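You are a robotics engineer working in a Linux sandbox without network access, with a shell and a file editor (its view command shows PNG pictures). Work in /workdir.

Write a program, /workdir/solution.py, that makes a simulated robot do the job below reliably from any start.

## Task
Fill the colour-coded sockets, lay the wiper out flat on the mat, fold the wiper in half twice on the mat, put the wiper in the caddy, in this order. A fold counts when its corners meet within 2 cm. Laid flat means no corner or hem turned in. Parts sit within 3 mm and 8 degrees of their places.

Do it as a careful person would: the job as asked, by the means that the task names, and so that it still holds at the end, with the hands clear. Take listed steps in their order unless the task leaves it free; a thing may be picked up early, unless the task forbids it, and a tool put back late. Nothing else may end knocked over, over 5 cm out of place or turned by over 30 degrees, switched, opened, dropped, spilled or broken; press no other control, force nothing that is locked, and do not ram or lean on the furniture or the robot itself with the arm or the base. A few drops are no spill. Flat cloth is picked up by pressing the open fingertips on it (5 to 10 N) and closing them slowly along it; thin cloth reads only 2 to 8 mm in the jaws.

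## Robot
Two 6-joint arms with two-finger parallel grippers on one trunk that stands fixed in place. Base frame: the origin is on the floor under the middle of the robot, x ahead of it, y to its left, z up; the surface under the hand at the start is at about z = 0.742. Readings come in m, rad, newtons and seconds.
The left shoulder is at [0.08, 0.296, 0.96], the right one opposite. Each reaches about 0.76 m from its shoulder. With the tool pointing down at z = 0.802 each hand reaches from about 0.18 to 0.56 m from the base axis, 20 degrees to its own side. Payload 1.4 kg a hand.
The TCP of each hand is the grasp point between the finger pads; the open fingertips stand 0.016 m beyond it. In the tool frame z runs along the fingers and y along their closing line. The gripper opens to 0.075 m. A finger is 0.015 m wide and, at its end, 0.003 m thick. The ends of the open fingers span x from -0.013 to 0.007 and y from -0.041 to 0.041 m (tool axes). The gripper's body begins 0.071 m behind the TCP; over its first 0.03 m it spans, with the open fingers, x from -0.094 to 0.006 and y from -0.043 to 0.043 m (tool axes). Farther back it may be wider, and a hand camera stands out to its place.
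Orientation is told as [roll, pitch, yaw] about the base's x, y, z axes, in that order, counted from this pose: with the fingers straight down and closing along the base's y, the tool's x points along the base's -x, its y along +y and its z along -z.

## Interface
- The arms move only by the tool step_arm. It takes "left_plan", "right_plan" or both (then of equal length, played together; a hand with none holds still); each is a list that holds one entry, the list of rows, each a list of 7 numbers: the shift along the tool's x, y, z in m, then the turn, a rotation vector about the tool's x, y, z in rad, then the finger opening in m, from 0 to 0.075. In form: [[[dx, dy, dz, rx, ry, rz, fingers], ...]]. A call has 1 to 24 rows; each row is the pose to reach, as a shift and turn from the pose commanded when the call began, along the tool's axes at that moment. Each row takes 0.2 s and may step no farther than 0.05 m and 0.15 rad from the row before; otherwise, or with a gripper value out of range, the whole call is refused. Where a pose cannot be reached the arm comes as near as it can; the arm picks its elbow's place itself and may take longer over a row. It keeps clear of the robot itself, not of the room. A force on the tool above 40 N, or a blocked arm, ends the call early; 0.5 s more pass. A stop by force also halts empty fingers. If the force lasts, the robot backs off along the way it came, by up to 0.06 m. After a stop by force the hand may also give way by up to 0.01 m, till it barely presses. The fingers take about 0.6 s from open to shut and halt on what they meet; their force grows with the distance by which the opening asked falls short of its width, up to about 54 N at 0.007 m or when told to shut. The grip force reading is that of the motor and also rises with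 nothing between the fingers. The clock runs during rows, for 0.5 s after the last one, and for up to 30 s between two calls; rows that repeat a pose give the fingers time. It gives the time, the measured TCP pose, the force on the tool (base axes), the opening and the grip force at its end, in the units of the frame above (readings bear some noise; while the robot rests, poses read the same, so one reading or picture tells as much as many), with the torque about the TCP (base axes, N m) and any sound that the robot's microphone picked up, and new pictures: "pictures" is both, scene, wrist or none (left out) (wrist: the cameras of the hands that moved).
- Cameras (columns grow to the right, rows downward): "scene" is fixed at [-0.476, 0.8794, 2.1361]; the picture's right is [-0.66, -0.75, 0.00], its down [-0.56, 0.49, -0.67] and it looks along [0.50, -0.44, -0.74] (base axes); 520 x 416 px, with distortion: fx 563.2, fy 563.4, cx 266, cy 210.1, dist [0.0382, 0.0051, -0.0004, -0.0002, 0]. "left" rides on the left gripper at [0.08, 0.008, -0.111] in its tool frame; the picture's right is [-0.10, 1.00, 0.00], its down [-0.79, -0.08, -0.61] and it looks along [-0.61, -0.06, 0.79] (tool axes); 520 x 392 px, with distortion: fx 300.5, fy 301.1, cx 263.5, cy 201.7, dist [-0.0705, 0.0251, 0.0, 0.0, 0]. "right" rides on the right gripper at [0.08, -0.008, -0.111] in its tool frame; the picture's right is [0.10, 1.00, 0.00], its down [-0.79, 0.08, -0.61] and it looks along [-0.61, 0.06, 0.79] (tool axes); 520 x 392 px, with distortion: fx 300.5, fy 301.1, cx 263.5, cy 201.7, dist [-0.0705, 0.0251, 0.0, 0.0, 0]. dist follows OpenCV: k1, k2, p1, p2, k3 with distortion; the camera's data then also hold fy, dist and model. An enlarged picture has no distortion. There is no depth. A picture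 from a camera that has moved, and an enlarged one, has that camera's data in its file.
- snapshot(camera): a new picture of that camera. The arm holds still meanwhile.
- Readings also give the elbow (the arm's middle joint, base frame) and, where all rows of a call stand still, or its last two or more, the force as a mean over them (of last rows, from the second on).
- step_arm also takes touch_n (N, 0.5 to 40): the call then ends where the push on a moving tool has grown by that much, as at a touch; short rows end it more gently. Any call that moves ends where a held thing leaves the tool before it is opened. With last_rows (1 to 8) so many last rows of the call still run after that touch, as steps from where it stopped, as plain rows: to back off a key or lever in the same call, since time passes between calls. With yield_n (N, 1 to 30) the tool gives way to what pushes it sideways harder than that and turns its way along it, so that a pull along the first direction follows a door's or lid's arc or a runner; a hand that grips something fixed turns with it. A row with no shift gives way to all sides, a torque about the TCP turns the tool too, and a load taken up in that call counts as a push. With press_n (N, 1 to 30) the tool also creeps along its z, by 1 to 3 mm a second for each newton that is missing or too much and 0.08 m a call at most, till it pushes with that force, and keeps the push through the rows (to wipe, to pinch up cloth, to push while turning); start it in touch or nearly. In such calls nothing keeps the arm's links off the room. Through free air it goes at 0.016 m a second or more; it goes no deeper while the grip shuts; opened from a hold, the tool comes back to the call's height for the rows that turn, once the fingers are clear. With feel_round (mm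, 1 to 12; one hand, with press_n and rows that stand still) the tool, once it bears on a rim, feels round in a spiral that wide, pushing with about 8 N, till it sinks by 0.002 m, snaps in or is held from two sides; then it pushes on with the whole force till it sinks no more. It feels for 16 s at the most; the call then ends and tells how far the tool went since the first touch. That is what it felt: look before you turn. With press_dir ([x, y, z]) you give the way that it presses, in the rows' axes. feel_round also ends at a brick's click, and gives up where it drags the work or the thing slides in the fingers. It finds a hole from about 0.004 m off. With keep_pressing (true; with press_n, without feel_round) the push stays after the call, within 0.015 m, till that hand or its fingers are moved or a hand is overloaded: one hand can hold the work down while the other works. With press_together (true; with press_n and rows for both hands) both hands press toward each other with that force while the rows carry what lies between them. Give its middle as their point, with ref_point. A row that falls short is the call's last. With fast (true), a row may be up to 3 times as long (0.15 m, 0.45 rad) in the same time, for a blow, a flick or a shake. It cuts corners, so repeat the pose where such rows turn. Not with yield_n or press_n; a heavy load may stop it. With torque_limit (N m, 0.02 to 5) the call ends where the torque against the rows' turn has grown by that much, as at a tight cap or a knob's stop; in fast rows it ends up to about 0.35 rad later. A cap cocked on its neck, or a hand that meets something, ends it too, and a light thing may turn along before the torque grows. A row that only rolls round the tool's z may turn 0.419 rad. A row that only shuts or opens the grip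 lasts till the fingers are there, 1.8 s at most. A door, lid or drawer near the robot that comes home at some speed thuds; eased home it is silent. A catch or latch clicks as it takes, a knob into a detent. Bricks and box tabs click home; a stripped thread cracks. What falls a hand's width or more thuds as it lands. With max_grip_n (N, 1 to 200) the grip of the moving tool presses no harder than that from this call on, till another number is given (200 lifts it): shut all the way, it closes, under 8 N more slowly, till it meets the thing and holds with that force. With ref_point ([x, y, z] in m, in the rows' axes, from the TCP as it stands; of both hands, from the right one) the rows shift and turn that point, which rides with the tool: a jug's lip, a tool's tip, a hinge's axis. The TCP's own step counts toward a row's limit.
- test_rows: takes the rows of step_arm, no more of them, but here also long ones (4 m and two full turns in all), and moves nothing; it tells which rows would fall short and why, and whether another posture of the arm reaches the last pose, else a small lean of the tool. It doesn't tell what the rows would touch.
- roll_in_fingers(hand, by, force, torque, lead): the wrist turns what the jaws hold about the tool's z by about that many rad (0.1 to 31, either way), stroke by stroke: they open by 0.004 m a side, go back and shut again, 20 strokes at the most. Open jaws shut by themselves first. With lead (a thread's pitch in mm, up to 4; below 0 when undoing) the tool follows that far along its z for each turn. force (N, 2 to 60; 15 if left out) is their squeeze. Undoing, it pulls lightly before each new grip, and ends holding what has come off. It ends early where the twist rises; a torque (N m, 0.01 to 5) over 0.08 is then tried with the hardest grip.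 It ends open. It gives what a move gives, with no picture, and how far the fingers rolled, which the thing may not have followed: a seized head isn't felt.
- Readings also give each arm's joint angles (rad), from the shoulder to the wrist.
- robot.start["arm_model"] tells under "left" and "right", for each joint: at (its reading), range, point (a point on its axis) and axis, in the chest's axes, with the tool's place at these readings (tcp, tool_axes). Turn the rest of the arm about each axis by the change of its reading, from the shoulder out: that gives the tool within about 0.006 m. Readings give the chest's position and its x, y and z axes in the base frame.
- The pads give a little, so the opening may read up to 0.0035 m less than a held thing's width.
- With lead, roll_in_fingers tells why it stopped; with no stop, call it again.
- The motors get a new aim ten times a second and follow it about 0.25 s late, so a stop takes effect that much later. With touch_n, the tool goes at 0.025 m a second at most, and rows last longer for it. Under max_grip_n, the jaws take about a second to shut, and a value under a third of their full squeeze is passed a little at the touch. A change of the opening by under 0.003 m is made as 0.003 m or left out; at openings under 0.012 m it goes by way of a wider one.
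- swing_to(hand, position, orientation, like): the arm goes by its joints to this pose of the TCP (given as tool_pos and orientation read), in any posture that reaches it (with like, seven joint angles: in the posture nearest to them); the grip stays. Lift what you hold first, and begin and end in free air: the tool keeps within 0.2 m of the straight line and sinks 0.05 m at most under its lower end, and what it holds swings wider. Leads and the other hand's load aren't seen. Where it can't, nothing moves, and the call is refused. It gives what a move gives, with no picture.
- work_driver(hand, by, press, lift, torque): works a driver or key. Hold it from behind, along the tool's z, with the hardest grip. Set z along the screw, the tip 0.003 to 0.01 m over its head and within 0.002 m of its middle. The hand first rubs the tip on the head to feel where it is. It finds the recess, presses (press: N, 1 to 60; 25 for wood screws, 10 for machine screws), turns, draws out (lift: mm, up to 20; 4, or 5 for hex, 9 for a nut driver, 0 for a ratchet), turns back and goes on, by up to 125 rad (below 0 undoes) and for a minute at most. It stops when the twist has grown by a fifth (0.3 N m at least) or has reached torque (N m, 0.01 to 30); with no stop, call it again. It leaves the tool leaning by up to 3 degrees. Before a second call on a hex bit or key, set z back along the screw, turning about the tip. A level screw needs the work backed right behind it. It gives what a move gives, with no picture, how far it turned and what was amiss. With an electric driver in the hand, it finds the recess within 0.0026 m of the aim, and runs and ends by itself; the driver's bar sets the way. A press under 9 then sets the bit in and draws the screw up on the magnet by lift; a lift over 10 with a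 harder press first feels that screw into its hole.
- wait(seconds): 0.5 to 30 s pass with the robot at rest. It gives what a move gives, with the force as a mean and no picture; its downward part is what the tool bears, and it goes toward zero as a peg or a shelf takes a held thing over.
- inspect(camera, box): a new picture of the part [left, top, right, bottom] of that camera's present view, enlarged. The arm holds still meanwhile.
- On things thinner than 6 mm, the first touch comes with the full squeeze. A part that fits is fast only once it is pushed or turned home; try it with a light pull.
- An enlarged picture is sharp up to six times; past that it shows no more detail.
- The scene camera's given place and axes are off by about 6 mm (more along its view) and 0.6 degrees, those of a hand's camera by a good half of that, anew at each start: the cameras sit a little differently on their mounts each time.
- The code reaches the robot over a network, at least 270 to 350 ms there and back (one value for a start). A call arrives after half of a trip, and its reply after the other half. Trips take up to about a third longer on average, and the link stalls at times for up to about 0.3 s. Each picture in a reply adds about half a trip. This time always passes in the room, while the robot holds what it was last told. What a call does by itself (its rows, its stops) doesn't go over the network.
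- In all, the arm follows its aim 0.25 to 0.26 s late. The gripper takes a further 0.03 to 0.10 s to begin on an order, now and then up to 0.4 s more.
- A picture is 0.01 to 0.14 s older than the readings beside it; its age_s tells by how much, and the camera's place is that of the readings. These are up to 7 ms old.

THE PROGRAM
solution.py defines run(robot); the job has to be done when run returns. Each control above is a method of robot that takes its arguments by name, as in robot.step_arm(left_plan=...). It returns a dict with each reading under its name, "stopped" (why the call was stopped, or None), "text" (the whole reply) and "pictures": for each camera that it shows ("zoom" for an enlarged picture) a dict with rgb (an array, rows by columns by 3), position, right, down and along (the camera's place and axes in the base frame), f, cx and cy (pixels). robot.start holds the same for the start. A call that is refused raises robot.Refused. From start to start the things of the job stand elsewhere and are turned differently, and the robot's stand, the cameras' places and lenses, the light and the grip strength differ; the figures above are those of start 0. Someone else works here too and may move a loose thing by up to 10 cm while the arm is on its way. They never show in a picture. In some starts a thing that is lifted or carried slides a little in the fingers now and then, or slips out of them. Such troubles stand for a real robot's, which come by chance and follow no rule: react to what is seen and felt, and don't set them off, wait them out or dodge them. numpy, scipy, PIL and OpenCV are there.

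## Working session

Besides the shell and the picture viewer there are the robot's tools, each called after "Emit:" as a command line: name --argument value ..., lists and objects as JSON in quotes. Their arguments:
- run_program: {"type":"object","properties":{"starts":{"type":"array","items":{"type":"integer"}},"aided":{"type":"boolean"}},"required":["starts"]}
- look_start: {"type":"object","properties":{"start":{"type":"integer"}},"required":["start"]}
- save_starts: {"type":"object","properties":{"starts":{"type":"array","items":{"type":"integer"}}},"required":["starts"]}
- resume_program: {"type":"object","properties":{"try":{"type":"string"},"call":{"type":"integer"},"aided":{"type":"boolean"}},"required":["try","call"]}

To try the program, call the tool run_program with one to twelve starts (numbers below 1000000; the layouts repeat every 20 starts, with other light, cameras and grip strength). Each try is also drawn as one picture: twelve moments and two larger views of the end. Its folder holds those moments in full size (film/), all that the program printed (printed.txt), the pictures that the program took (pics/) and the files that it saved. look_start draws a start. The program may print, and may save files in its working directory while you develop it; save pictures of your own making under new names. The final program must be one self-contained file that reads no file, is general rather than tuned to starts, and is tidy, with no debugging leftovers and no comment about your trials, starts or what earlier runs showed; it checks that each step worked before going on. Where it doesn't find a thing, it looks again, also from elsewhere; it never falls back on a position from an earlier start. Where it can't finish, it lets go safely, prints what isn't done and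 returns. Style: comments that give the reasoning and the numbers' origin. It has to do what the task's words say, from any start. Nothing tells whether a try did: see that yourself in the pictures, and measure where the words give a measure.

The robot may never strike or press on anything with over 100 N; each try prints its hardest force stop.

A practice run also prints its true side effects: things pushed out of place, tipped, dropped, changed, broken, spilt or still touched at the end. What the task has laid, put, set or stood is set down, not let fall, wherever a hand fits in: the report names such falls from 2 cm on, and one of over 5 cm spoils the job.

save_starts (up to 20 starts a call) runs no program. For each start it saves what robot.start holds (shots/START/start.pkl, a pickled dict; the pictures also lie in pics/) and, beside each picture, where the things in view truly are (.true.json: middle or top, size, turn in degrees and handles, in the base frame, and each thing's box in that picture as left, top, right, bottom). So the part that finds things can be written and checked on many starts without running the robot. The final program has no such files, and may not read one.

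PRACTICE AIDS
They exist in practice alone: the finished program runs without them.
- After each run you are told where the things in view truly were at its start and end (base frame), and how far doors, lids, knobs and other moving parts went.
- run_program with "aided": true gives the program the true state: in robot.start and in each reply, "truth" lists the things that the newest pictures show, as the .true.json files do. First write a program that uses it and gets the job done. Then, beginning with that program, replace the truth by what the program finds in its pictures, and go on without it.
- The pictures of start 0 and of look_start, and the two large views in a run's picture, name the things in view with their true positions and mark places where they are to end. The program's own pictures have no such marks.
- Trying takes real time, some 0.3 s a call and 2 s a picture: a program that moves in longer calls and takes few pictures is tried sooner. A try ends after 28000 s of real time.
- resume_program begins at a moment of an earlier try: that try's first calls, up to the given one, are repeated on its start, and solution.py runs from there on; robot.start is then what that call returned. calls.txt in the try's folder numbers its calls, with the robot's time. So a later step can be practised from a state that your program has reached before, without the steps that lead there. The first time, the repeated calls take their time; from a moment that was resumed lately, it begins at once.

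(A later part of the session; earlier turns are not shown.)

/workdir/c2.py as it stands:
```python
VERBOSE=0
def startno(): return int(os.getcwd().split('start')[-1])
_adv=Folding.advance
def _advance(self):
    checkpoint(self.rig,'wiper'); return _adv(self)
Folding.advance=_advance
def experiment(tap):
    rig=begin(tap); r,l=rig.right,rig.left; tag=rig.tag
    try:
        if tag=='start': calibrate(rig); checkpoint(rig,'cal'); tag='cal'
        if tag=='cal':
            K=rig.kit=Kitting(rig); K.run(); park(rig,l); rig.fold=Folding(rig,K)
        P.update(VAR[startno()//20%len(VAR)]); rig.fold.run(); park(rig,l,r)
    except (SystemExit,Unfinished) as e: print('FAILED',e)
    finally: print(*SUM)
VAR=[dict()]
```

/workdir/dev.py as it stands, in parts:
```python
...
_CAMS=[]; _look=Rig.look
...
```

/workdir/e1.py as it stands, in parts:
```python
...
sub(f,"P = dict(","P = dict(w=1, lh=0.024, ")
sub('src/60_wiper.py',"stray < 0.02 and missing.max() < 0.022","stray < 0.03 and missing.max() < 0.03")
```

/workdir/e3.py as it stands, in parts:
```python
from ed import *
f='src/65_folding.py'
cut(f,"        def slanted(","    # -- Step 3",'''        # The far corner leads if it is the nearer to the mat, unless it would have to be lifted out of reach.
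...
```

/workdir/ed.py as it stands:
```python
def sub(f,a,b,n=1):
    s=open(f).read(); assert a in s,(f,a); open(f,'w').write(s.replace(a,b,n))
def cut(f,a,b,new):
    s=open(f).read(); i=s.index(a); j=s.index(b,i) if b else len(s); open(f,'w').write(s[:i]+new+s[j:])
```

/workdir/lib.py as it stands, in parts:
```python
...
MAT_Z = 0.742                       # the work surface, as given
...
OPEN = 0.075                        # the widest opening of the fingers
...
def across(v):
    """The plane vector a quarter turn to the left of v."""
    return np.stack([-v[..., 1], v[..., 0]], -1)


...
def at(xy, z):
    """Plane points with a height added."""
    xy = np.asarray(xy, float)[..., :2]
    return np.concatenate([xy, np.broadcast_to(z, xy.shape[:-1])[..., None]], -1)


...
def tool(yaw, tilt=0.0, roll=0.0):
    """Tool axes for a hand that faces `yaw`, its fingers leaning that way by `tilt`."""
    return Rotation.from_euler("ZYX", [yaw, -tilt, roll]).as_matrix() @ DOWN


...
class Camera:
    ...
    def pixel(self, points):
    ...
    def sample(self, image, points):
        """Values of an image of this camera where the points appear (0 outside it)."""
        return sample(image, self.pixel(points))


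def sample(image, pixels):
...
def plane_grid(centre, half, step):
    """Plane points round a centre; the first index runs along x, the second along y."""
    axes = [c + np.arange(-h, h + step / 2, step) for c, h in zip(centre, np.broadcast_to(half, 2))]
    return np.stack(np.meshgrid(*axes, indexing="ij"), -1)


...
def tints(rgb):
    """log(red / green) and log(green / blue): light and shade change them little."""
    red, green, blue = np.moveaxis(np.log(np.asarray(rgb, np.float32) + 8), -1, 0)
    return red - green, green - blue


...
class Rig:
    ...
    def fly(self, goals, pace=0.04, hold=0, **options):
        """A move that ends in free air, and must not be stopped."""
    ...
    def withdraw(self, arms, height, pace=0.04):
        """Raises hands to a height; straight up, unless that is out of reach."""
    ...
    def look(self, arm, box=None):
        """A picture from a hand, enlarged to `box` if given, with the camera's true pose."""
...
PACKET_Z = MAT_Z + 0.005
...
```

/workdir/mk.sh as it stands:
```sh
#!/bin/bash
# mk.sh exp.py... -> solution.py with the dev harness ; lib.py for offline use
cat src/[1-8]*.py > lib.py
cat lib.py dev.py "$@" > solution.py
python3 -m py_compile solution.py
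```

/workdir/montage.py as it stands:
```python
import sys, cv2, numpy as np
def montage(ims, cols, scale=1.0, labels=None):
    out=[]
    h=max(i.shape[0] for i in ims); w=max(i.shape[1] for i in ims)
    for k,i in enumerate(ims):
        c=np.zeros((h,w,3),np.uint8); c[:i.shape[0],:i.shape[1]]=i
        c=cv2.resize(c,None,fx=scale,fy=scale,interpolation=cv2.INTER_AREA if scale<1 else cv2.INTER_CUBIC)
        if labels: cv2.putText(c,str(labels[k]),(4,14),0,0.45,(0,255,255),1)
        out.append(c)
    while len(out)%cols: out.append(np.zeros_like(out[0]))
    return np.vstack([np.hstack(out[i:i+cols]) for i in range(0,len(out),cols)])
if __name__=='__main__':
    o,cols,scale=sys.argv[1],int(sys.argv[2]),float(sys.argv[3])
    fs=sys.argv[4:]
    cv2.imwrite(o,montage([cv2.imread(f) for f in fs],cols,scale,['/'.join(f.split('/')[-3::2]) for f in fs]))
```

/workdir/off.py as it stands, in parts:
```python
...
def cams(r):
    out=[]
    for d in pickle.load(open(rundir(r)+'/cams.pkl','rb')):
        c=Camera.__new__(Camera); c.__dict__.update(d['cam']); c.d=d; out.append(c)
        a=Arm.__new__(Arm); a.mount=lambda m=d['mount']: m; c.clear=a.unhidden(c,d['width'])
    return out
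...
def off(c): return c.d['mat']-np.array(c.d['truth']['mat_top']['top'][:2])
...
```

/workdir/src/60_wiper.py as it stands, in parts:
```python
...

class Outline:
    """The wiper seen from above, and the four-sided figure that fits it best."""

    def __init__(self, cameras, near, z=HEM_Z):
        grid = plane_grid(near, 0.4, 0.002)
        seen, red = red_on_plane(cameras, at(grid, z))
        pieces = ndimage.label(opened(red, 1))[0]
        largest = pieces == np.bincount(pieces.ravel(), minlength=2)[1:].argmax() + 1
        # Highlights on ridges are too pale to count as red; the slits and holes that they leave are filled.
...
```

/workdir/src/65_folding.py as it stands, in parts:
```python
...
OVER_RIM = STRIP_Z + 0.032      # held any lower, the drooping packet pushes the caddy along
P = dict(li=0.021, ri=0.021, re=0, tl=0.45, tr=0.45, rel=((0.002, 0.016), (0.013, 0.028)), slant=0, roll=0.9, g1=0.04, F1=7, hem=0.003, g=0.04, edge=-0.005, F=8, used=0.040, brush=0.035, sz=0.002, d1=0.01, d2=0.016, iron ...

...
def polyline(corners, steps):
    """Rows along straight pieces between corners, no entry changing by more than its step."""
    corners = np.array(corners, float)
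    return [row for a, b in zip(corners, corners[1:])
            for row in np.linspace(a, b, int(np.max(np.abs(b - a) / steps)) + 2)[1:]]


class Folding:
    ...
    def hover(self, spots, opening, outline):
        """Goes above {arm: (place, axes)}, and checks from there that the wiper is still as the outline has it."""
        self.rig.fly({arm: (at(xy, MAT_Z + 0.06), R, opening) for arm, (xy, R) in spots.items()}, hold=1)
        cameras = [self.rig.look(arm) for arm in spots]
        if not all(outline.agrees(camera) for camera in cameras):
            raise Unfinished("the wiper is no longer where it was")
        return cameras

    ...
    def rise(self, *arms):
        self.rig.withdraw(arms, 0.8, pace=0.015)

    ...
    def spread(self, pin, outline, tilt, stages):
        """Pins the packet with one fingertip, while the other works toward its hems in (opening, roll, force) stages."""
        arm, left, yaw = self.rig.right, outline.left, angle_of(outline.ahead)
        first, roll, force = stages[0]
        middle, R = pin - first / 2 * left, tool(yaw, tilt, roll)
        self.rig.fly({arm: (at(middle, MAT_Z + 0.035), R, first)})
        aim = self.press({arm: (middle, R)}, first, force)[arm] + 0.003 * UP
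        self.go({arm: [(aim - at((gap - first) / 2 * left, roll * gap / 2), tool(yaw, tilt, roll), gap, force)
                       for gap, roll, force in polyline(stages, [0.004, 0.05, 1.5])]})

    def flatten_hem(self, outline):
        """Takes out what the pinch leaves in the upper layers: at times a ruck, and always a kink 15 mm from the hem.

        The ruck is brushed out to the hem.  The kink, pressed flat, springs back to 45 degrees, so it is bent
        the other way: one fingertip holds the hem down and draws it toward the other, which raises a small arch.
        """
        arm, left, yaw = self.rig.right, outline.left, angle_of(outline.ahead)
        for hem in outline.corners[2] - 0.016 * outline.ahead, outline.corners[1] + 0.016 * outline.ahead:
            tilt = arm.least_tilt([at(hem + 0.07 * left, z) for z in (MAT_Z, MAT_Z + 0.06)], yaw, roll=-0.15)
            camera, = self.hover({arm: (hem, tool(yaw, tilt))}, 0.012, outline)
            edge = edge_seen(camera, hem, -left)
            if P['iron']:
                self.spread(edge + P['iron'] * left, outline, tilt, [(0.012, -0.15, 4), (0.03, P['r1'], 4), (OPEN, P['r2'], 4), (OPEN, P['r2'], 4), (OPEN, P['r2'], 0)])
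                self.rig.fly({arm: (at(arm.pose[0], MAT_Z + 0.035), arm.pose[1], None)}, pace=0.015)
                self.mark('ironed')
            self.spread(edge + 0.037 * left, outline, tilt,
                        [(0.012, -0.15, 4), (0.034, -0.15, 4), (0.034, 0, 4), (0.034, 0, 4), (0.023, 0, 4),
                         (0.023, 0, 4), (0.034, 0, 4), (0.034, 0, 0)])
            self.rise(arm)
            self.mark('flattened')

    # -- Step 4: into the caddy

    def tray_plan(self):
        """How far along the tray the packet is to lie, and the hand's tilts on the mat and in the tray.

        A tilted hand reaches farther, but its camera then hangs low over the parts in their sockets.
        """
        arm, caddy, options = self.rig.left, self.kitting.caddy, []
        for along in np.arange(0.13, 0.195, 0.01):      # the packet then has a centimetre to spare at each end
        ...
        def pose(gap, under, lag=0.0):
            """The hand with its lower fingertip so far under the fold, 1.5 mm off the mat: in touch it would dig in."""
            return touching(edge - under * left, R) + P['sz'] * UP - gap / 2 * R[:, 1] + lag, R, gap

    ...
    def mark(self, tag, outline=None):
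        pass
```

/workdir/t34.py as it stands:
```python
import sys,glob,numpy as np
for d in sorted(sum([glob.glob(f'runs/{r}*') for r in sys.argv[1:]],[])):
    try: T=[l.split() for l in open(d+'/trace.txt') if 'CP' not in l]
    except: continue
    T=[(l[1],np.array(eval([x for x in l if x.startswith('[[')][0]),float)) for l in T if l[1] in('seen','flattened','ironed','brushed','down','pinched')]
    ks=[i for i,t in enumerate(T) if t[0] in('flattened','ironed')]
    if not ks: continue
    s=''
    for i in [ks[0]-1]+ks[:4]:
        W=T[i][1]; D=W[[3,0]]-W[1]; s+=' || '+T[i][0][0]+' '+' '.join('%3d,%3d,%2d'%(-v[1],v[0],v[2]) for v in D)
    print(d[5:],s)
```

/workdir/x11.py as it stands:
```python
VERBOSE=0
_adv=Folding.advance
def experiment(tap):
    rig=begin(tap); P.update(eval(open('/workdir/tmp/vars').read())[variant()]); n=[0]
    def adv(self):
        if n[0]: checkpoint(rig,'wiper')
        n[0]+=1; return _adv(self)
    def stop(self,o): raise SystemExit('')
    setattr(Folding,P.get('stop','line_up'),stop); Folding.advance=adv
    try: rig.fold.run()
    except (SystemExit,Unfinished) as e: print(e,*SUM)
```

View /workdir/tmp/a.png

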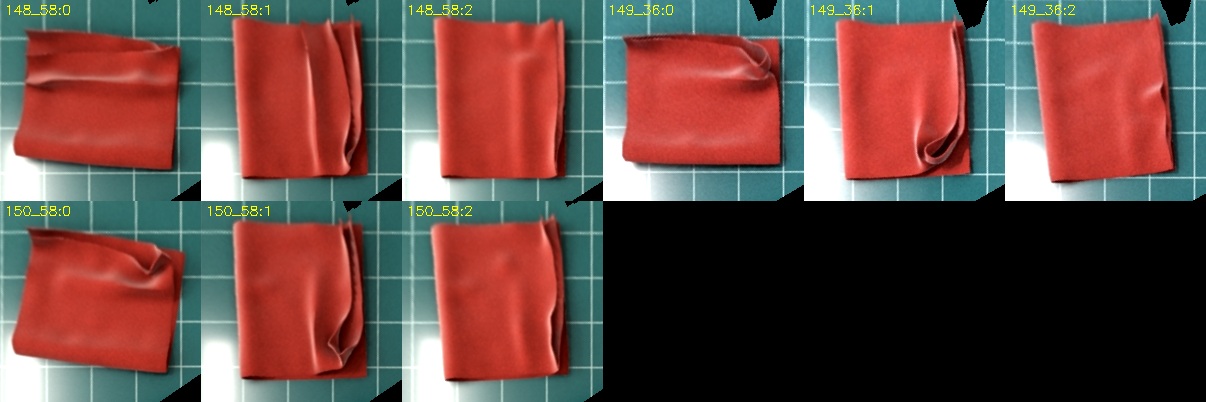

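```bash
cd /workdir; cat > e.py <<'E'
from ed import *
sub('src/65_folding.py','''            self.spread(edge + 0.037 * left, outline, tilt,
                        [(0.012, -0.15, 4), (0.034, -0.15, 4), (0.034, 0, 4), (0.034, 0, 4), (0.023, 0, 4),
                         (0.023, 0, 4), (0.034, 0, 4), (0.034, 0, 0)])
            self.rise(arm)
            self.mark('flattened')
''','''            for depth in P['pins']:
                self.spread(edge + depth * left, outline, tilt,
                        [(0.012, -0.15, 4), (0.034, -0.15, 4), (0.034, 0, 4), (0.034, 0, 4), (0.023, 0, 4),
                         (0.023, 0, 4), (0.034, 0, 4), (0.034, 0, 0)])
                self.rig.fly({arm: (at(arm.pose[0], MAT_Z + 0.035), arm.pose[1], None)}, pace=0.015)
                self.mark('flattened')
            self.rise(arm)
''')
sub('src/65_folding.py',"iron=0.075,","pins=(0.037,), iron=0.075,")
E
python3 e.py; sed -i 's/ks\[:4\]/ks[:6]/' t34.py; for r in runs/148* runs/149* runs/150* runs/121_start{22,30,34,35}; do echo $r $(grep -B0 -A1 CP $r/trace.txt | grep -v '^--' | awk '/CP/{c=$3} /folds2/{printf "%s ", c}'); done; python3 t34.py 121; echo "[dict(pins=p) for p in [(.042,)]*3+[(.046,)]*3]" > tmp/vars; echo 0 > tmp/variant; ./mk.sh cdev.py x11.py
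```

```text
runs/148_start58 319 352
runs/149_start36 335 368
runs/150_start58 320 352
runs/121_start22 244 257 278 295 314
runs/121_start30 315 328 349 366 384 407 430 449 467 486 504 523 533 547 560 573 588 601 615 630 643
runs/121_start34 328 340 360 377 396
runs/121_start35
121_start22  || s  -5, -1,17 -10, -7,19 || f   3,  0,12   1, -5,12 || f   3,  0,11   0, -4,12
121_start23  || s -10,  2,17 -15, -7,20 || f   0,  3,12  -2, -4,11 || f   0,  2,12  -3, -4,11
121_start26  || s  -3,  2,16 -11, -2,18 || f   2,  3,10  -2,  0,12 || f   3,  3,10  -2,  1,12
121_start30  || s  19, 10,12 -13,  4, 6 || f  20, 10,13 -12,  5, 4 || f  21,  9,12 -13,  6, 4
121_start33  || s  -4, -4,17  -8,-11,18 || f   5, -2,12   2, -9,11 || f   4, -3,12   2, -9,11
121_start34  || s  -4, 11,17 -17, 10,19 || f   6, 12,11  -5, 13, 6 || f   6, 12,11  -5, 13, 6
121_start36  || s   1, -3,19  -4,-14,19 || f  10, -1,13   6,-11,15 || f  15,-11,13   8,-17,15
121_start38  || s  13,  4,12   1,  2, 6 || f  20,  6, 3   4,  6, 2 || f  20,  5, 3   5,  5, 2
121_start39  || s   2,  3,14  -8,  1,19 || f   7,  5, 9   2,  4,11 || f   8,  4, 9   2,  3,11
121_start58  || s  -8, -6,18 -15,-11,20 || f   0, -5,13  -4,-10,15 || f   1, -5,13  -2,-12,15
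```

Emit:
resume_program --try "150_start58" --call 320 --aided true

```text
start 58: the program ran to its end; ended at 554 s after 43 calls; force stops 0; side effects: none; picture: runs/151_start58/film.png
truly, at the start (base frame, m): oil dropper middle [0.517, 0.487, 0.782], turned 81.0 degrees; tip brush middle [0.409, 0.236, 0.776], turned 48.0 degrees; green gauge middle [0.445, 0.529, 0.773], turned 105.0 degrees; red gauge middle [0.455, 0.569, 0.773], turned 98.0 degrees; wax stick middle [0.373, 0.411, 0.771], turned -160.0 degrees; wiper middle [0.511, -0.372, 0.741], its own corners [[0.396, -0.195, 0.744], [0.309, -0.448, 0.739], [0.629, -0.556, 0.741], [0.714, -0.291, 0.741]], 99% lying open; mat top [0.57, -0.02, 0.742], turned -90.0 degrees; caddy top [0.638, 0.325, 0.744], turned -90.0 degrees
truly, at the end (base frame, m): oil dropper middle [0.477, 0.405, 0.786], turned -171.0 degrees; tip brush middle [0.478, 0.365, 0.78], turned 68.0 degrees; green gauge middle [0.477, 0.325, 0.776], turned 90.0 degrees; red gauge middle [0.478, 0.284, 0.776], turned 59.0 degrees; wax stick middle [0.478, 0.244, 0.774], turned -165.0 degrees; wiper middle [0.57, -0.022, 0.746], its own corners [[0.648, -0.068, 0.762], [0.654, -0.082, 0.743], [0.656, -0.084, 0.745], [0.654, -0.08, 0.756]], 26% lying open; mat top [0.57, -0.02, 0.742], turned -90.0 degrees; caddy top [0.638, 0.325, 0.744], turned -90.0 degrees; caddy middle [0.61, 0.325, 0.752], turned -90.0 degrees
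variant 0
 P28(2,2,2|-9,0,18|-19,-7,19) P25(2,2,2|-2,0,13|-14,-5,19)
```

Emit:
resume_program --try "148_start58" --call 319 --aided true

```text
start 58: the program ran to its end; ended at 554 s after 44 calls; force stops 0; side effects: none; picture: runs/152_start58/film.png
truly, at the start (base frame, m): oil dropper middle [0.517, 0.487, 0.782], turned 81.0 degrees; tip brush middle [0.409, 0.236, 0.776], turned 48.0 degrees; green gauge middle [0.445, 0.529, 0.773], turned 105.0 degrees; red gauge middle [0.455, 0.569, 0.773], turned 98.0 degrees; wax stick middle [0.373, 0.411, 0.771], turned -160.0 degrees; wiper middle [0.511, -0.372, 0.741], its own corners [[0.396, -0.195, 0.744], [0.309, -0.448, 0.739], [0.629, -0.556, 0.741], [0.714, -0.291, 0.741]], 99% lying open; mat top [0.57, -0.02, 0.742], turned -90.0 degrees; caddy top [0.638, 0.325, 0.744], turned -90.0 degrees
truly, at the end (base frame, m): oil dropper middle [0.477, 0.405, 0.786], turned -171.0 degrees; tip brush middle [0.478, 0.365, 0.78], turned 68.0 degrees; green gauge middle [0.477, 0.325, 0.776], turned 90.0 degrees; red gauge middle [0.478, 0.284, 0.776], turned 59.0 degrees; wax stick middle [0.478, 0.244, 0.774], turned -165.0 degrees; wiper middle [0.577, -0.034, 0.746], its own corners [[0.656, -0.094, 0.753], [0.658, -0.1, 0.743], [0.659, -0.102, 0.745], [0.653, -0.102, 0.756]], 25% lying open; mat top [0.57, -0.02, 0.742], turned -90.0 degrees; caddy top [0.638, 0.325, 0.744], turned -90.0 degrees; caddy middle [0.61, 0.325, 0.752], turned -90.0 degrees
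variant 1
 P36(1,2,2|-6,-4,19|-30,-7,18) P14(2,1,2|2,-5,13|-6,-2,10)
```

Emit:
resume_program --try "121_start22" --call 257 --aided true

```text
start 22: the program ran to its end; ended at 501 s after 44 calls; force stops 0; side effects: none; picture: runs/153_start22/film.png
truly, at the start (base frame, m): oil dropper middle [0.315, 0.266, 0.782], turned 121.0 degrees; tip brush middle [0.323, 0.36, 0.776], turned 10.0 degrees; green gauge middle [0.486, 0.575, 0.773], turned -155.0 degrees; red gauge middle [0.439, 0.475, 0.773], turned -120.0 degrees; wax stick middle [0.318, 0.498, 0.771], turned -19.0 degrees; wiper middle [0.516, -0.319, 0.742], its own corners [[0.347, -0.192, 0.744], [0.351, -0.458, 0.742], [0.689, -0.453, 0.741], [0.68, -0.175, 0.743]], 100% lying open; mat top [0.52, -0.02, 0.742], turned -90.0 degrees; caddy top [0.588, 0.325, 0.744], turned -90.0 degrees
truly, at the end (base frame, m): oil dropper middle [0.428, 0.405, 0.786], turned 150.0 degrees; tip brush middle [0.428, 0.365, 0.78], turned 29.0 degrees; green gauge middle [0.428, 0.325, 0.776], turned -57.0 degrees; red gauge middle [0.429, 0.284, 0.776], turned -91.0 degrees; wax stick middle [0.427, 0.245, 0.774], turned -25.0 degrees; wiper middle [0.51, -0.012, 0.746], its own corners [[0.594, -0.066, 0.758], [0.597, -0.066, 0.743], [0.599, -0.067, 0.745], [0.596, -0.067, 0.757]], 26% lying open; mat top [0.52, -0.02, 0.742], turned -90.0 degrees; caddy top [0.588, 0.325, 0.744], turned -90.0 degrees; caddy middle [0.56, 0.325, 0.752], turned -90.0 degrees
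truly, parts that move: spares box lid flap turns from 90 (shut) to 0 (open) degrees: 0 at the start, 0 to 0 on the way, 0 at the end; spares box lid turns from 90 (shut) to 0 (open) degrees: 0 at the start, 0 to 0 on the way, 0 at the end; spares box right lid wing turns from 90 (shut) to 0 (open) degrees: 0 at the start, 0 to 0 on the way, 0 at the end; spares box left lid wing turns from 90 (shut) to 0 (open) degrees: 0 at the start, 0 to 0 on the way, 0 at the end
variant 2
 P23(1,2,2|-5,-1,17|-10,-7,19) P15(1,2,2|1,-1,14|-0,-3,15)
```

Emit:
resume_program --try "150_start58" --call 320 --aided true

```text
start 58: the program ran to its end; ended at 554 s after 43 calls; force stops 0; side effects: none; picture: runs/154_start58/film.png
truly, at the start (base frame, m): oil dropper middle [0.517, 0.487, 0.782], turned 81.0 degrees; tip brush middle [0.409, 0.236, 0.776], turned 48.0 degrees; green gauge middle [0.445, 0.529, 0.773], turned 105.0 degrees; red gauge middle [0.455, 0.569, 0.773], turned 98.0 degrees; wax stick middle [0.373, 0.411, 0.771], turned -160.0 degrees; wiper middle [0.511, -0.372, 0.741], its own corners [[0.396, -0.195, 0.744], [0.309, -0.448, 0.739], [0.629, -0.556, 0.741], [0.714, -0.291, 0.741]], 99% lying open; mat top [0.57, -0.02, 0.742], turned -90.0 degrees; caddy top [0.638, 0.325, 0.744], turned -90.0 degrees
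truly, at the end (base frame, m): oil dropper middle [0.477, 0.405, 0.786], turned -171.0 degrees; tip brush middle [0.478, 0.365, 0.78], turned 68.0 degrees; green gauge middle [0.477, 0.325, 0.776], turned 90.0 degrees; red gauge middle [0.478, 0.284, 0.776], turned 59.0 degrees; wax stick middle [0.478, 0.244, 0.774], turned -165.0 degrees; wiper middle [0.569, -0.025, 0.746], its own corners [[0.651, -0.073, 0.758], [0.655, -0.083, 0.743], [0.657, -0.084, 0.745], [0.655, -0.081, 0.757]], 26% lying open; mat top [0.57, -0.02, 0.742], turned -90.0 degrees; caddy top [0.638, 0.325, 0.744], turned -90.0 degrees; caddy middle [0.61, 0.325, 0.752], turned -90.0 degrees
variant 3
 P28(2,2,2|-9,0,18|-19,-7,19) P18(1,2,2|-2,0,14|-10,-3,15)
```

Emit:
resume_program --try "148_start58" --call 319 --aided true

```text
start 58: the program ran to its end; ended at 554 s after 44 calls; force stops 0; side effects: none; picture: runs/155_start58/film.png
truly, at the start (base frame, m): oil dropper middle [0.517, 0.487, 0.782], turned 81.0 degrees; tip brush middle [0.409, 0.236, 0.776], turned 48.0 degrees; green gauge middle [0.445, 0.529, 0.773], turned 105.0 degrees; red gauge middle [0.455, 0.569, 0.773], turned 98.0 degrees; wax stick middle [0.373, 0.411, 0.771], turned -160.0 degrees; wiper middle [0.511, -0.372, 0.741], its own corners [[0.396, -0.195, 0.744], [0.309, -0.448, 0.739], [0.629, -0.556, 0.741], [0.714, -0.291, 0.741]], 99% lying open; mat top [0.57, -0.02, 0.742], turned -90.0 degrees; caddy top [0.638, 0.325, 0.744], turned -90.0 degrees
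truly, at the end (base frame, m): oil dropper middle [0.477, 0.405, 0.786], turned -171.0 degrees; tip brush middle [0.478, 0.365, 0.78], turned 68.0 degrees; green gauge middle [0.477, 0.325, 0.776], turned 90.0 degrees; red gauge middle [0.478, 0.284, 0.776], turned 59.0 degrees; wax stick middle [0.478, 0.244, 0.774], turned -165.0 degrees; wiper middle [0.579, -0.034, 0.746], its own corners [[0.659, -0.088, 0.759], [0.662, -0.096, 0.743], [0.664, -0.098, 0.745], [0.659, -0.099, 0.756]], 26% lying open; mat top [0.57, -0.02, 0.742], turned -90.0 degrees; caddy top [0.638, 0.325, 0.744], turned -90.0 degrees; caddy middle [0.61, 0.325, 0.752], turned -90.0 degrees
variant 4
 P36(1,2,2|-6,-4,19|-30,-7,18) P18(2,2,2|3,-3,13|-8,-3,16)
```

Emit:
resume_program --try "121_start22" --call 257 --aided true

```text
start 22: the program ran to its end; ended at 500 s after 44 calls; force stops 0; side effects: none; picture: runs/156_start22/film.png
truly, at the start (base frame, m): oil dropper middle [0.315, 0.266, 0.782], turned 121.0 degrees; tip brush middle [0.323, 0.36, 0.776], turned 10.0 degrees; green gauge middle [0.486, 0.575, 0.773], turned -155.0 degrees; red gauge middle [0.439, 0.475, 0.773], turned -120.0 degrees; wax stick middle [0.318, 0.498, 0.771], turned -19.0 degrees; wiper middle [0.516, -0.319, 0.742], its own corners [[0.347, -0.192, 0.744], [0.351, -0.458, 0.742], [0.689, -0.453, 0.741], [0.68, -0.175, 0.743]], 100% lying open; mat top [0.52, -0.02, 0.742], turned -90.0 degrees; caddy top [0.588, 0.325, 0.744], turned -90.0 degrees
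truly, at the end (base frame, m): oil dropper middle [0.428, 0.405, 0.786], turned 150.0 degrees; tip brush middle [0.428, 0.365, 0.78], turned 29.0 degrees; green gauge middle [0.428, 0.325, 0.776], turned -57.0 degrees; red gauge middle [0.429, 0.284, 0.776], turned -91.0 degrees; wax stick middle [0.427, 0.245, 0.774], turned -25.0 degrees; wiper middle [0.51, -0.012, 0.746], its own corners [[0.593, -0.067, 0.759], [0.596, -0.068, 0.743], [0.598, -0.069, 0.745], [0.595, -0.068, 0.757]], 26% lying open; mat top [0.52, -0.02, 0.742], turned -90.0 degrees; caddy top [0.588, 0.325, 0.744], turned -90.0 degrees; caddy middle [0.56, 0.325, 0.752], turned -90.0 degrees
variant 5
 P23(1,2,2|-5,-1,17|-10,-7,19) P16(1,2,2|-0,-1,14|-1,-3,16)
```

```bash
cd /workdir; python3 t34.py 151 152 153 154 155 156
```

```text
151_start58  || s  -9,  0,18 -19, -7,19 || i  -3,  0,14 -11, -7,16 || f  -3,  0,13 -13, -8,19 || i  -2,  0,13 -14, -7,19 || f  -2,  0,13 -14, -6,19
152_start58  || s  -6, -4,19 -30, -8,18 || i   1, -4,14 -13, -5,17 || f   3, -4,13  -6, -3,11 || i   2, -4,13  -6, -2,11 || f   2, -5,13  -6, -2,10
153_start22  || s  -5, -1,17 -10, -7,19 || i   1, -1,14  -3, -7,16 || f   1,  0,14  -1, -4,15 || i   1, -1,14  -1, -5,15 || f   1, -1,14   0, -3,15
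154_start58  || s  -9,  0,18 -19, -7,19 || i  -3,  0,14 -11, -6,15 || f  -2,  0,14  -9, -6,16 || i  -3,  0,14 -10, -5,16 || f  -2,  0,14 -10, -4,15
155_start58  || s  -6, -4,19 -30, -8,18 || i   2, -4,13 -11, -5,17 || f   3, -3,13  -8, -4,16 || i   3, -4,13  -9, -4,16 || f   3, -3,13  -8, -3,16
156_start22  || s  -5, -1,17 -10, -7,19 || i  -1, -1,15  -4, -7,16 || f   0, -1,14  -1, -5,15 || i   0, -1,14  -1, -4,15 || f   0, -1,14  -1, -3,16
```

```bash
cd /workdir; cat > t40.py <<'E'
from off import *
from montage import montage
ims=[];lab=[]
for d in sorted(sum([glob.glob(f'runs/{r}*') for r in sys.argv[1:]],[])):
    C=[c for c in cams(d) if not c.d['zoom'] and .008<c.d['width']<.016 and .79<c.d['pose'][0][2]<.81 and c.d['arm']=='right']
    for c in C[-2:]:
        u,v=c.pixel(at(c.d['pose'][0],PACKET_Z)).astype(int)
        ims.append(cv2.resize(np.ascontiguousarray(c.rgb[max(v-50,0):v+50,u-65:u+65,::-1]),(260,200),interpolation=cv2.INTER_CUBIC)); lab.append(d[5:])
cv2.imwrite('tmp/a.png',montage(ims,4,1.0,lab))
E
python3 t40.py 148 149 150 153 121_start23 121_start26 121_start33 121_start34
```

```text
(no output)
```

View /workdir/tmp/a.png

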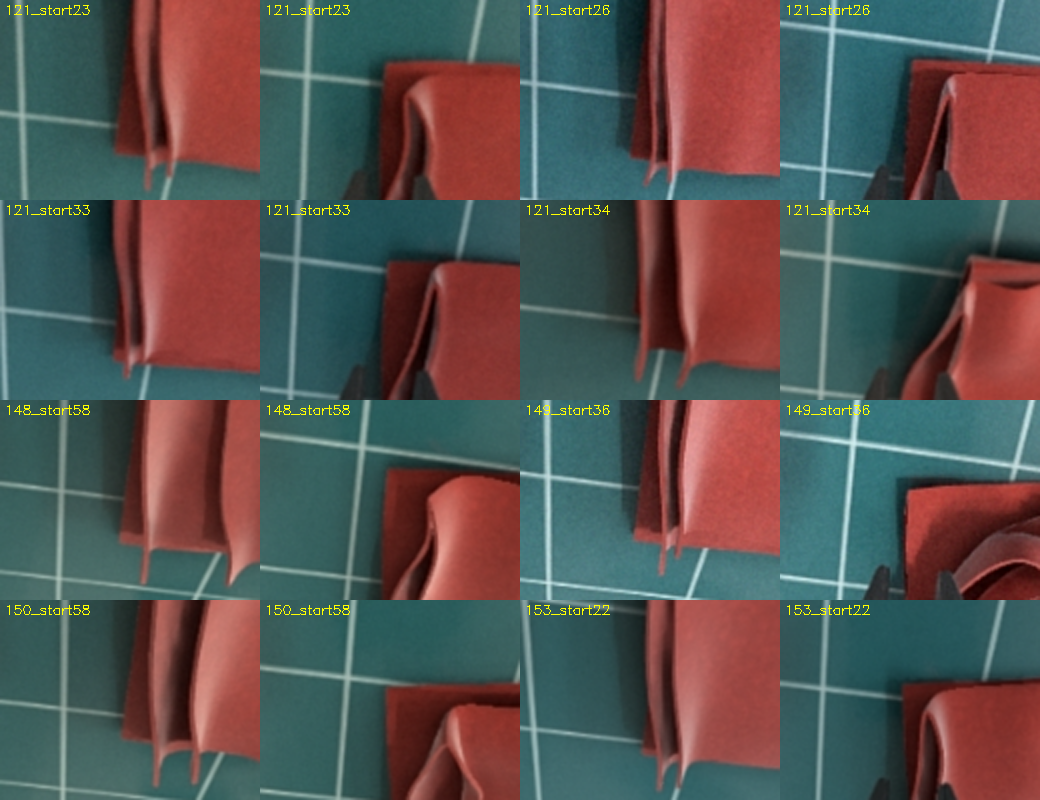

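```bash
cd /workdir; cat > e.py <<'E'
from ed import *
sub('src/65_folding.py','''                self.mark('ironed')
''','''                self.mark('ironed')
                camera, = self.hover({arm: (hem, tool(yaw, tilt))}, 0.012, outline)
                camera.ref = edge, left; _CAMS[-1]['ref'] = edge, left
                u, v = camera.pixel(at(edge + 0.008 * left, PACKET_Z)); self.rig.look(arm, [u - 48, v - 36, u + 48, v + 36]); _CAMS[-1]['ref'] = edge, left
                if P.get('one'): raise SystemExit('')
''')
E
python3 e.py;  echo "[dict(one=1)]*9" > tmp/vars; echo 0 > tmp/variant; ./mk.sh cdev.py x11.py
```

```text
(no output)
```

Emit:
resume_program --try "150_start58" --call 320 --aided true

```text
start 58: the program ran to its end; ended at 506 s after 14 calls; force stops 0; side effects: none; picture: runs/157_start58/film.png
truly, at the start (base frame, m): oil dropper middle [0.517, 0.487, 0.782], turned 81.0 degrees; tip brush middle [0.409, 0.236, 0.776], turned 48.0 degrees; green gauge middle [0.445, 0.529, 0.773], turned 105.0 degrees; red gauge middle [0.455, 0.569, 0.773], turned 98.0 degrees; wax stick middle [0.373, 0.411, 0.771], turned -160.0 degrees; wiper middle [0.511, -0.372, 0.741], its own corners [[0.396, -0.195, 0.744], [0.309, -0.448, 0.739], [0.629, -0.556, 0.741], [0.714, -0.291, 0.741]], 99% lying open; mat top [0.57, -0.02, 0.742], turned -90.0 degrees; caddy top [0.638, 0.325, 0.744], turned -90.0 degrees
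truly, at the end (base frame, m): oil dropper middle [0.477, 0.405, 0.786], turned -171.0 degrees; tip brush middle [0.478, 0.365, 0.78], turned 68.0 degrees; green gauge middle [0.477, 0.325, 0.776], turned 90.0 degrees; red gauge middle [0.478, 0.284, 0.776], turned 59.0 degrees; wax stick middle [0.478, 0.244, 0.774], turned -165.0 degrees; wiper middle [0.573, -0.032, 0.746], its own corners [[0.652, -0.079, 0.758], [0.659, -0.09, 0.743], [0.661, -0.091, 0.745], [0.659, -0.086, 0.758]], 26% lying open; mat top [0.57, -0.02, 0.742], turned -90.0 degrees; caddy top [0.638, 0.325, 0.744], turned -90.0 degrees; leaflet middle [0.919, 0.06, 0.873], turned -90.0 degrees; caddy middle [0.61, 0.325, 0.752], turned -90.0 degrees
variant 0
 P28(2,2,2|-9,0,18|-19,-7,19)
```

Emit:
resume_program --try "148_start58" --call 319 --aided true

```text
start 58: the program ran to its end; ended at 507 s after 15 calls; force stops 0; side effects: none; picture: runs/158_start58/film.png
truly, at the start (base frame, m): oil dropper middle [0.517, 0.487, 0.782], turned 81.0 degrees; tip brush middle [0.409, 0.236, 0.776], turned 48.0 degrees; green gauge middle [0.445, 0.529, 0.773], turned 105.0 degrees; red gauge middle [0.455, 0.569, 0.773], turned 98.0 degrees; wax stick middle [0.373, 0.411, 0.771], turned -160.0 degrees; wiper middle [0.511, -0.372, 0.741], its own corners [[0.396, -0.195, 0.744], [0.309, -0.448, 0.739], [0.629, -0.556, 0.741], [0.714, -0.291, 0.741]], 99% lying open; mat top [0.57, -0.02, 0.742], turned -90.0 degrees; caddy top [0.638, 0.325, 0.744], turned -90.0 degrees
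truly, at the end (base frame, m): oil dropper middle [0.477, 0.405, 0.786], turned -171.0 degrees; tip brush middle [0.478, 0.365, 0.78], turned 68.0 degrees; green gauge middle [0.477, 0.325, 0.776], turned 90.0 degrees; red gauge middle [0.478, 0.284, 0.776], turned 59.0 degrees; wax stick middle [0.478, 0.244, 0.774], turned -165.0 degrees; wiper middle [0.58, -0.042, 0.746], its own corners [[0.658, -0.094, 0.76], [0.663, -0.105, 0.743], [0.665, -0.106, 0.745], [0.659, -0.107, 0.757]], 26% lying open; mat top [0.57, -0.02, 0.742], turned -90.0 degrees; caddy top [0.638, 0.325, 0.744], turned -90.0 degrees; leaflet middle [0.919, 0.06, 0.873], turned -90.0 degrees; caddy middle [0.61, 0.325, 0.752], turned -90.0 degrees
variant 1
 P36(1,2,2|-6,-4,19|-30,-7,18)
```

Emit:
resume_program --try "121_start22" --call 257 --aided true

```text
start 22: the program ran to its end; ended at 452 s after 15 calls; force stops 0; side effects: none; picture: runs/159_start22/film.png
truly, at the start (base frame, m): oil dropper middle [0.315, 0.266, 0.782], turned 121.0 degrees; tip brush middle [0.323, 0.36, 0.776], turned 10.0 degrees; green gauge middle [0.486, 0.575, 0.773], turned -155.0 degrees; red gauge middle [0.439, 0.475, 0.773], turned -120.0 degrees; wax stick middle [0.318, 0.498, 0.771], turned -19.0 degrees; wiper middle [0.516, -0.319, 0.742], its own corners [[0.347, -0.192, 0.744], [0.351, -0.458, 0.742], [0.689, -0.453, 0.741], [0.68, -0.175, 0.743]], 100% lying open; mat top [0.52, -0.02, 0.742], turned -90.0 degrees; caddy top [0.588, 0.325, 0.744], turned -90.0 degrees
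truly, at the end (base frame, m): oil dropper middle [0.428, 0.405, 0.786], turned 150.0 degrees; tip brush middle [0.428, 0.365, 0.78], turned 29.0 degrees; green gauge middle [0.428, 0.325, 0.776], turned -57.0 degrees; red gauge middle [0.429, 0.284, 0.776], turned -91.0 degrees; wax stick middle [0.427, 0.245, 0.774], turned -25.0 degrees; wiper middle [0.514, -0.019, 0.746], its own corners [[0.596, -0.07, 0.759], [0.602, -0.073, 0.743], [0.604, -0.074, 0.745], [0.601, -0.072, 0.758]], 26% lying open; mat top [0.52, -0.02, 0.742], turned -90.0 degrees; caddy top [0.588, 0.325, 0.744], turned -90.0 degrees; caddy middle [0.56, 0.325, 0.752], turned -90.0 degrees; leaflet middle [0.869, 0.06, 0.873], turned -90.0 degrees
variant 2
 P23(1,2,2|-5,-1,17|-10,-7,19)
```

```bash
cd /workdir; cat > t41.py <<'E'
from off import *
from montage import montage
ims=[];lab=[]
for d in sorted(sum([glob.glob(f'runs/{r}*') for r in sys.argv[1:]],[])):
    for c in [c for c in cams(d) if 'ref' in c.d]:
        edge,left=c.d['ref']; st=plane_grid([0.012,0],[0.024,0.016],0.00016)
        im=c.sample(c.rgb,at(edge+st@[left,across(left)],MAT_Z+.014)).transpose(1,0,2)
        pr=np.log(im[70:130].mean((0,2))); im=np.ascontiguousarray(im.astype(np.uint8)[...,::-1])
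        for i,v in enumerate(pr): cv2.circle(im,(i,int(100-(v-pr[-1])*120)),0,(0,255,255),-1)
        W=np.array(c.d['truth']['wiper']['own_corners']); 
        for w in W: cv2.circle(im,(int(((w[:2]+off(c)-edge)@left+.012)/.00016),195-int((w[2]-MAT_Z)*2000)),3,(255,255,255),-1)
        ims.append(im); lab.append(d[5:])
cv2.imwrite('tmp/a.png',montage(ims,4,1.0,lab))
E
python3 t41.py 157 158 159
```

```text
(no output)
```

View /workdir/tmp/a.png

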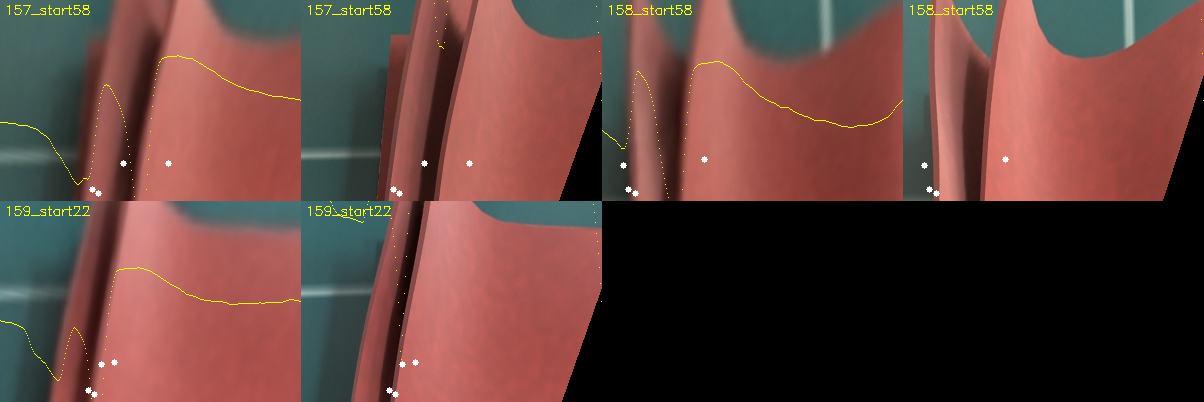

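```bash
cd /workdir; cat > e.py <<'E'
from ed import *
sub('src/60_wiper.py','''class Outline:''','''def top_hem_seen(camera, near, inward):
    """Where a picture from straight above shows the packet's top hem: at the innermost step from shade to red."""
    steps = plane_grid([0.006, 0], [0.02, 0.003], 0.0005)
    colours = camera.sample(camera.rgb, at(near + steps @ [inward, across(inward)], MAT_Z + 0.014)).mean(1)
    rise = np.log((colours[4:, 0] + 8) / (colours[:-4, 0] + 8)) * (tints(colours[4:])[0] > 0.25)
    peaks = (rise >= 0.5 * rise.max()) & (rise == ndimage.maximum_filter1d(rise, 7))
    return near + steps[2:-2, 0, 0][peaks][-1] * inward


class Outline:''')
cut('src/65_folding.py','            camera, = self.hover({arm: (hem, tool(yaw, tilt))}, 0.012, outline)\n            edge = edge_seen','    # -- Step 4: into the caddy','''            above = {arm: (hem, tool(yaw, tilt))}
            self.hover(above, 0.012, outline)
            self.spread(hem + OPEN * left, outline, tilt,
                        [(0.012, -0.15, 4), (0.03, -0.1, 4), (OPEN, -0.05, 4), (OPEN, -0.05, 4), (OPEN, -0.05, 0)])
            self.mark('ironed')
            camera, = self.hover(above, 0.012, outline)
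            top = top_hem_seen(camera, hem, left); _CAMS[-1]['ref'] = top, left
            self.spread(top + P['pin'] * left, outline, tilt,
                        [(0.012, -0.15, 4), (0.034, -0.15, 4), (0.034, 0, 4), (0.034, 0, 4), (0.023, 0, 4),
                         (0.023, 0, 4), (0.034, 0, 4), (0.034, 0, 0)])
            self.mark('flattened')
        self.rise(arm)

''')
sub('src/65_folding.py','''                       for gap, roll, force in polyline(stages, [0.004, 0.05, 1.5])]})
''','''                       for gap, roll, force in polyline(stages, [0.004, 0.05, 1.5])]})
        self.rig.withdraw([arm], MAT_Z + 0.035, pace=0.015)
''')
sub('src/65_folding.py',"pins=(0.037,), iron=0.075, r1=-0.1, r2=-0.05","pin=0.033")
E
python3 e.py; ./mk.sh cdev.py c2.py; cat runs/121_start27/printed.txt | cut -c1-200 | uniq -c | head -30; grep -n "" runs/121_start27/calls.txt | sed -n '20,140p' | cut -c1-90 | awk '{printf "%s | ", $0} END{print ""}' | cut -c1-3500
```

```text
      1 trying again: the green gauge slipped from the fingers
      3 trying again: the green gauge is nowhere to be seen
      1 trying again: the green gauge is no longer where it was
      1 trying again: the green gauge is nowhere to be seen
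      1 trying again: the green gauge slipped from the fingers
      1 trying again: the fingers didn't close on the green gauge
      1 trying again: the left hand can't reach [ 0.319 -0.02   0.85 ]
      1 trying again: the left hand can't reach [ 0.319 -0.021  0.85 ]
      1 trying again: the left hand can't reach [ 0.32  -0.021  0.85 ]
      1 trying again: the left hand can't reach [ 0.319 -0.021  0.85 ]
      1 trying again: the left hand can't reach [ 0.319 -0.021  0.83 ]
      1 trying again: the left hand can't reach [ 0.318 -0.02   0.85 ]
      3 trying again: the left hand can't reach [ 0.318 -0.021  0.85 ]
      9 trying again: the left hand can't reach [ 0.319 -0.021  0.85 ]
      1 FAILED not in their sockets: green gauge
      1 
20:20 24.9 s inspect | 21:21 27.2 s step_arm | 22:22 30.6 s step_arm | 23:23 30.9 s snapshot | 24:24 33.5 s step_arm | 25:25 33.8 s snapshot | 26:26 36.6 s step_arm | 27:27 36.9 s snapshot | 28:28 37.5 s inspect | 29:29 40.0 s step_arm | 30:30 40.3 s snapshot | 31:31 40.9 s inspect | 32:32 44.3 s step_arm | 33:33 44.6 s snapshot | 34:34 45.2 s inspect | 35:35 47.8 s step_arm | 36:36 48.0 s snapshot | 37:37 48.6 s inspect | 38:38 52.2 s step_arm | 39:39 53.5 s wait | 40:40 55.3 s step_arm | 41:41 55.6 s snapshot | 42:42 57.6 s step_arm | 43:43 57.9 s snapshot | 44:44 59.7 s step_arm | 45:45 60.0 s snapshot | 46:46 63.9 s test_rows | 47:47 66.4 s step_arm | 48:48 66.7 s inspect | 49:49 68.3 s step_arm | 50:50 69.5 s step_arm | 51:51 70.7 s step_arm | 52:52 72.3 s step_arm | 53:53 76.0 s step_arm | 54:54 76.3 s inspect | 55:55 77.6 s step_arm | 56:56 79.2 s step_arm | 57:57 79.5 s inspect | 58:58 81.5 s step_arm | 59:59 83.3 s step_arm | 60:60 85.2 s step_arm | 61:61 87.0 s step_arm | 62:62 88.6 s step_arm | 63:63 90.2 s step_arm | 64:64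 91.4 s step_arm | 65:65 92.8 s step_arm | 66:66 94.4 s step_arm | 67:67 94.7 s snapshot | 68:68 95.3 s test_rows | 69:69 97.1 s step_arm | 70:70 97.4 s inspect | 71:71 99.0 s step_arm | 72:72 100.3 s step_arm | 73:73 101.5 s step_arm | 74:74 103.1 s step_arm | 75:75 107.0 s step_arm | 76:76 107.3 s inspect | 77:77 108.6 s step_arm | 78:78 110.2 s step_arm | 79:79 110.5 s inspect | 80:80 112.5 s step_arm | 81:81 114.3 s step_arm | 82:82 116.2 s step_arm | 83:83 118.0 s step_arm | 84:84 119.6 s step_arm | 85:85 121.2 s step_arm | 86:86 122.4 s step_arm | 87:87 124.0 s step_arm | 88:88 125.7 s step_arm | 89:89 126.0 s snapshot | 90:90 126.5 s test_rows | 91:91 128.5 s step_arm | 92:92 128.8 s inspect | 93:93 130.4 s step_arm | 94:94 131.6 s step_arm | 95:95 132.9 s step_arm | 96:96 134.5 s step_arm | 97:97 139.2 s step_arm | 98:98 140.8 s step_arm | 99:99 142.2 s step_arm | 100:100 145.0 s wait | 101:101 147.3 s step_arm | 102:102 147.6 s snapshot | 103:103 149.5 s step_arm | 104:104 149.8 s snapshot | 105:105 151.6 s step_arm | 106:106 151.9 s snapshot | 107:107 156.7 s step_arm | 108:108 157.0 s snapshot | 109:109 159.2 s step_arm | 110:110 159.4 s snapshot | 111:111 165.1 s step_arm | 112:112 165.4 s snapshot | 113:113 167.6 s step_arm | 114:114 167.9 s snapshot | 115:115 174.1 s step_arm | 116:116 174.4 s snapshot | 117:117 176.6 s step_arm | 118:118 176.9 s snapshot | 119:119 180.3 s step_arm | 120:120 180.6 s snapshot | 121:121 183.8 s step_arm | 122:122 184.1 s snapshot | 123:123 189.9 s step_arm | 124:124 192.7 s wait | 125:125 195.1 s step_arm | 126:126 195.4 s snapshot | 127:127 197.3 s step_arm | 128:128 197.6 s snapshot | 129:129 199.4 s step_arm | 130:130 199.7 s snapshot | 131:131 204.3 s step_arm | 132:132 204.6 s snapshot | 133:133 206.8 s step_arm | 134:134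 207.1 s snapshot | 135:135 212.7 s step_arm | 136:136 212.9 s snapshot | 137:137 215.1 s step_arm | 138:138 215.4 s snapshot | 139:139 221.4 s step_arm | 140:140 221.7 s snapshot | 
```

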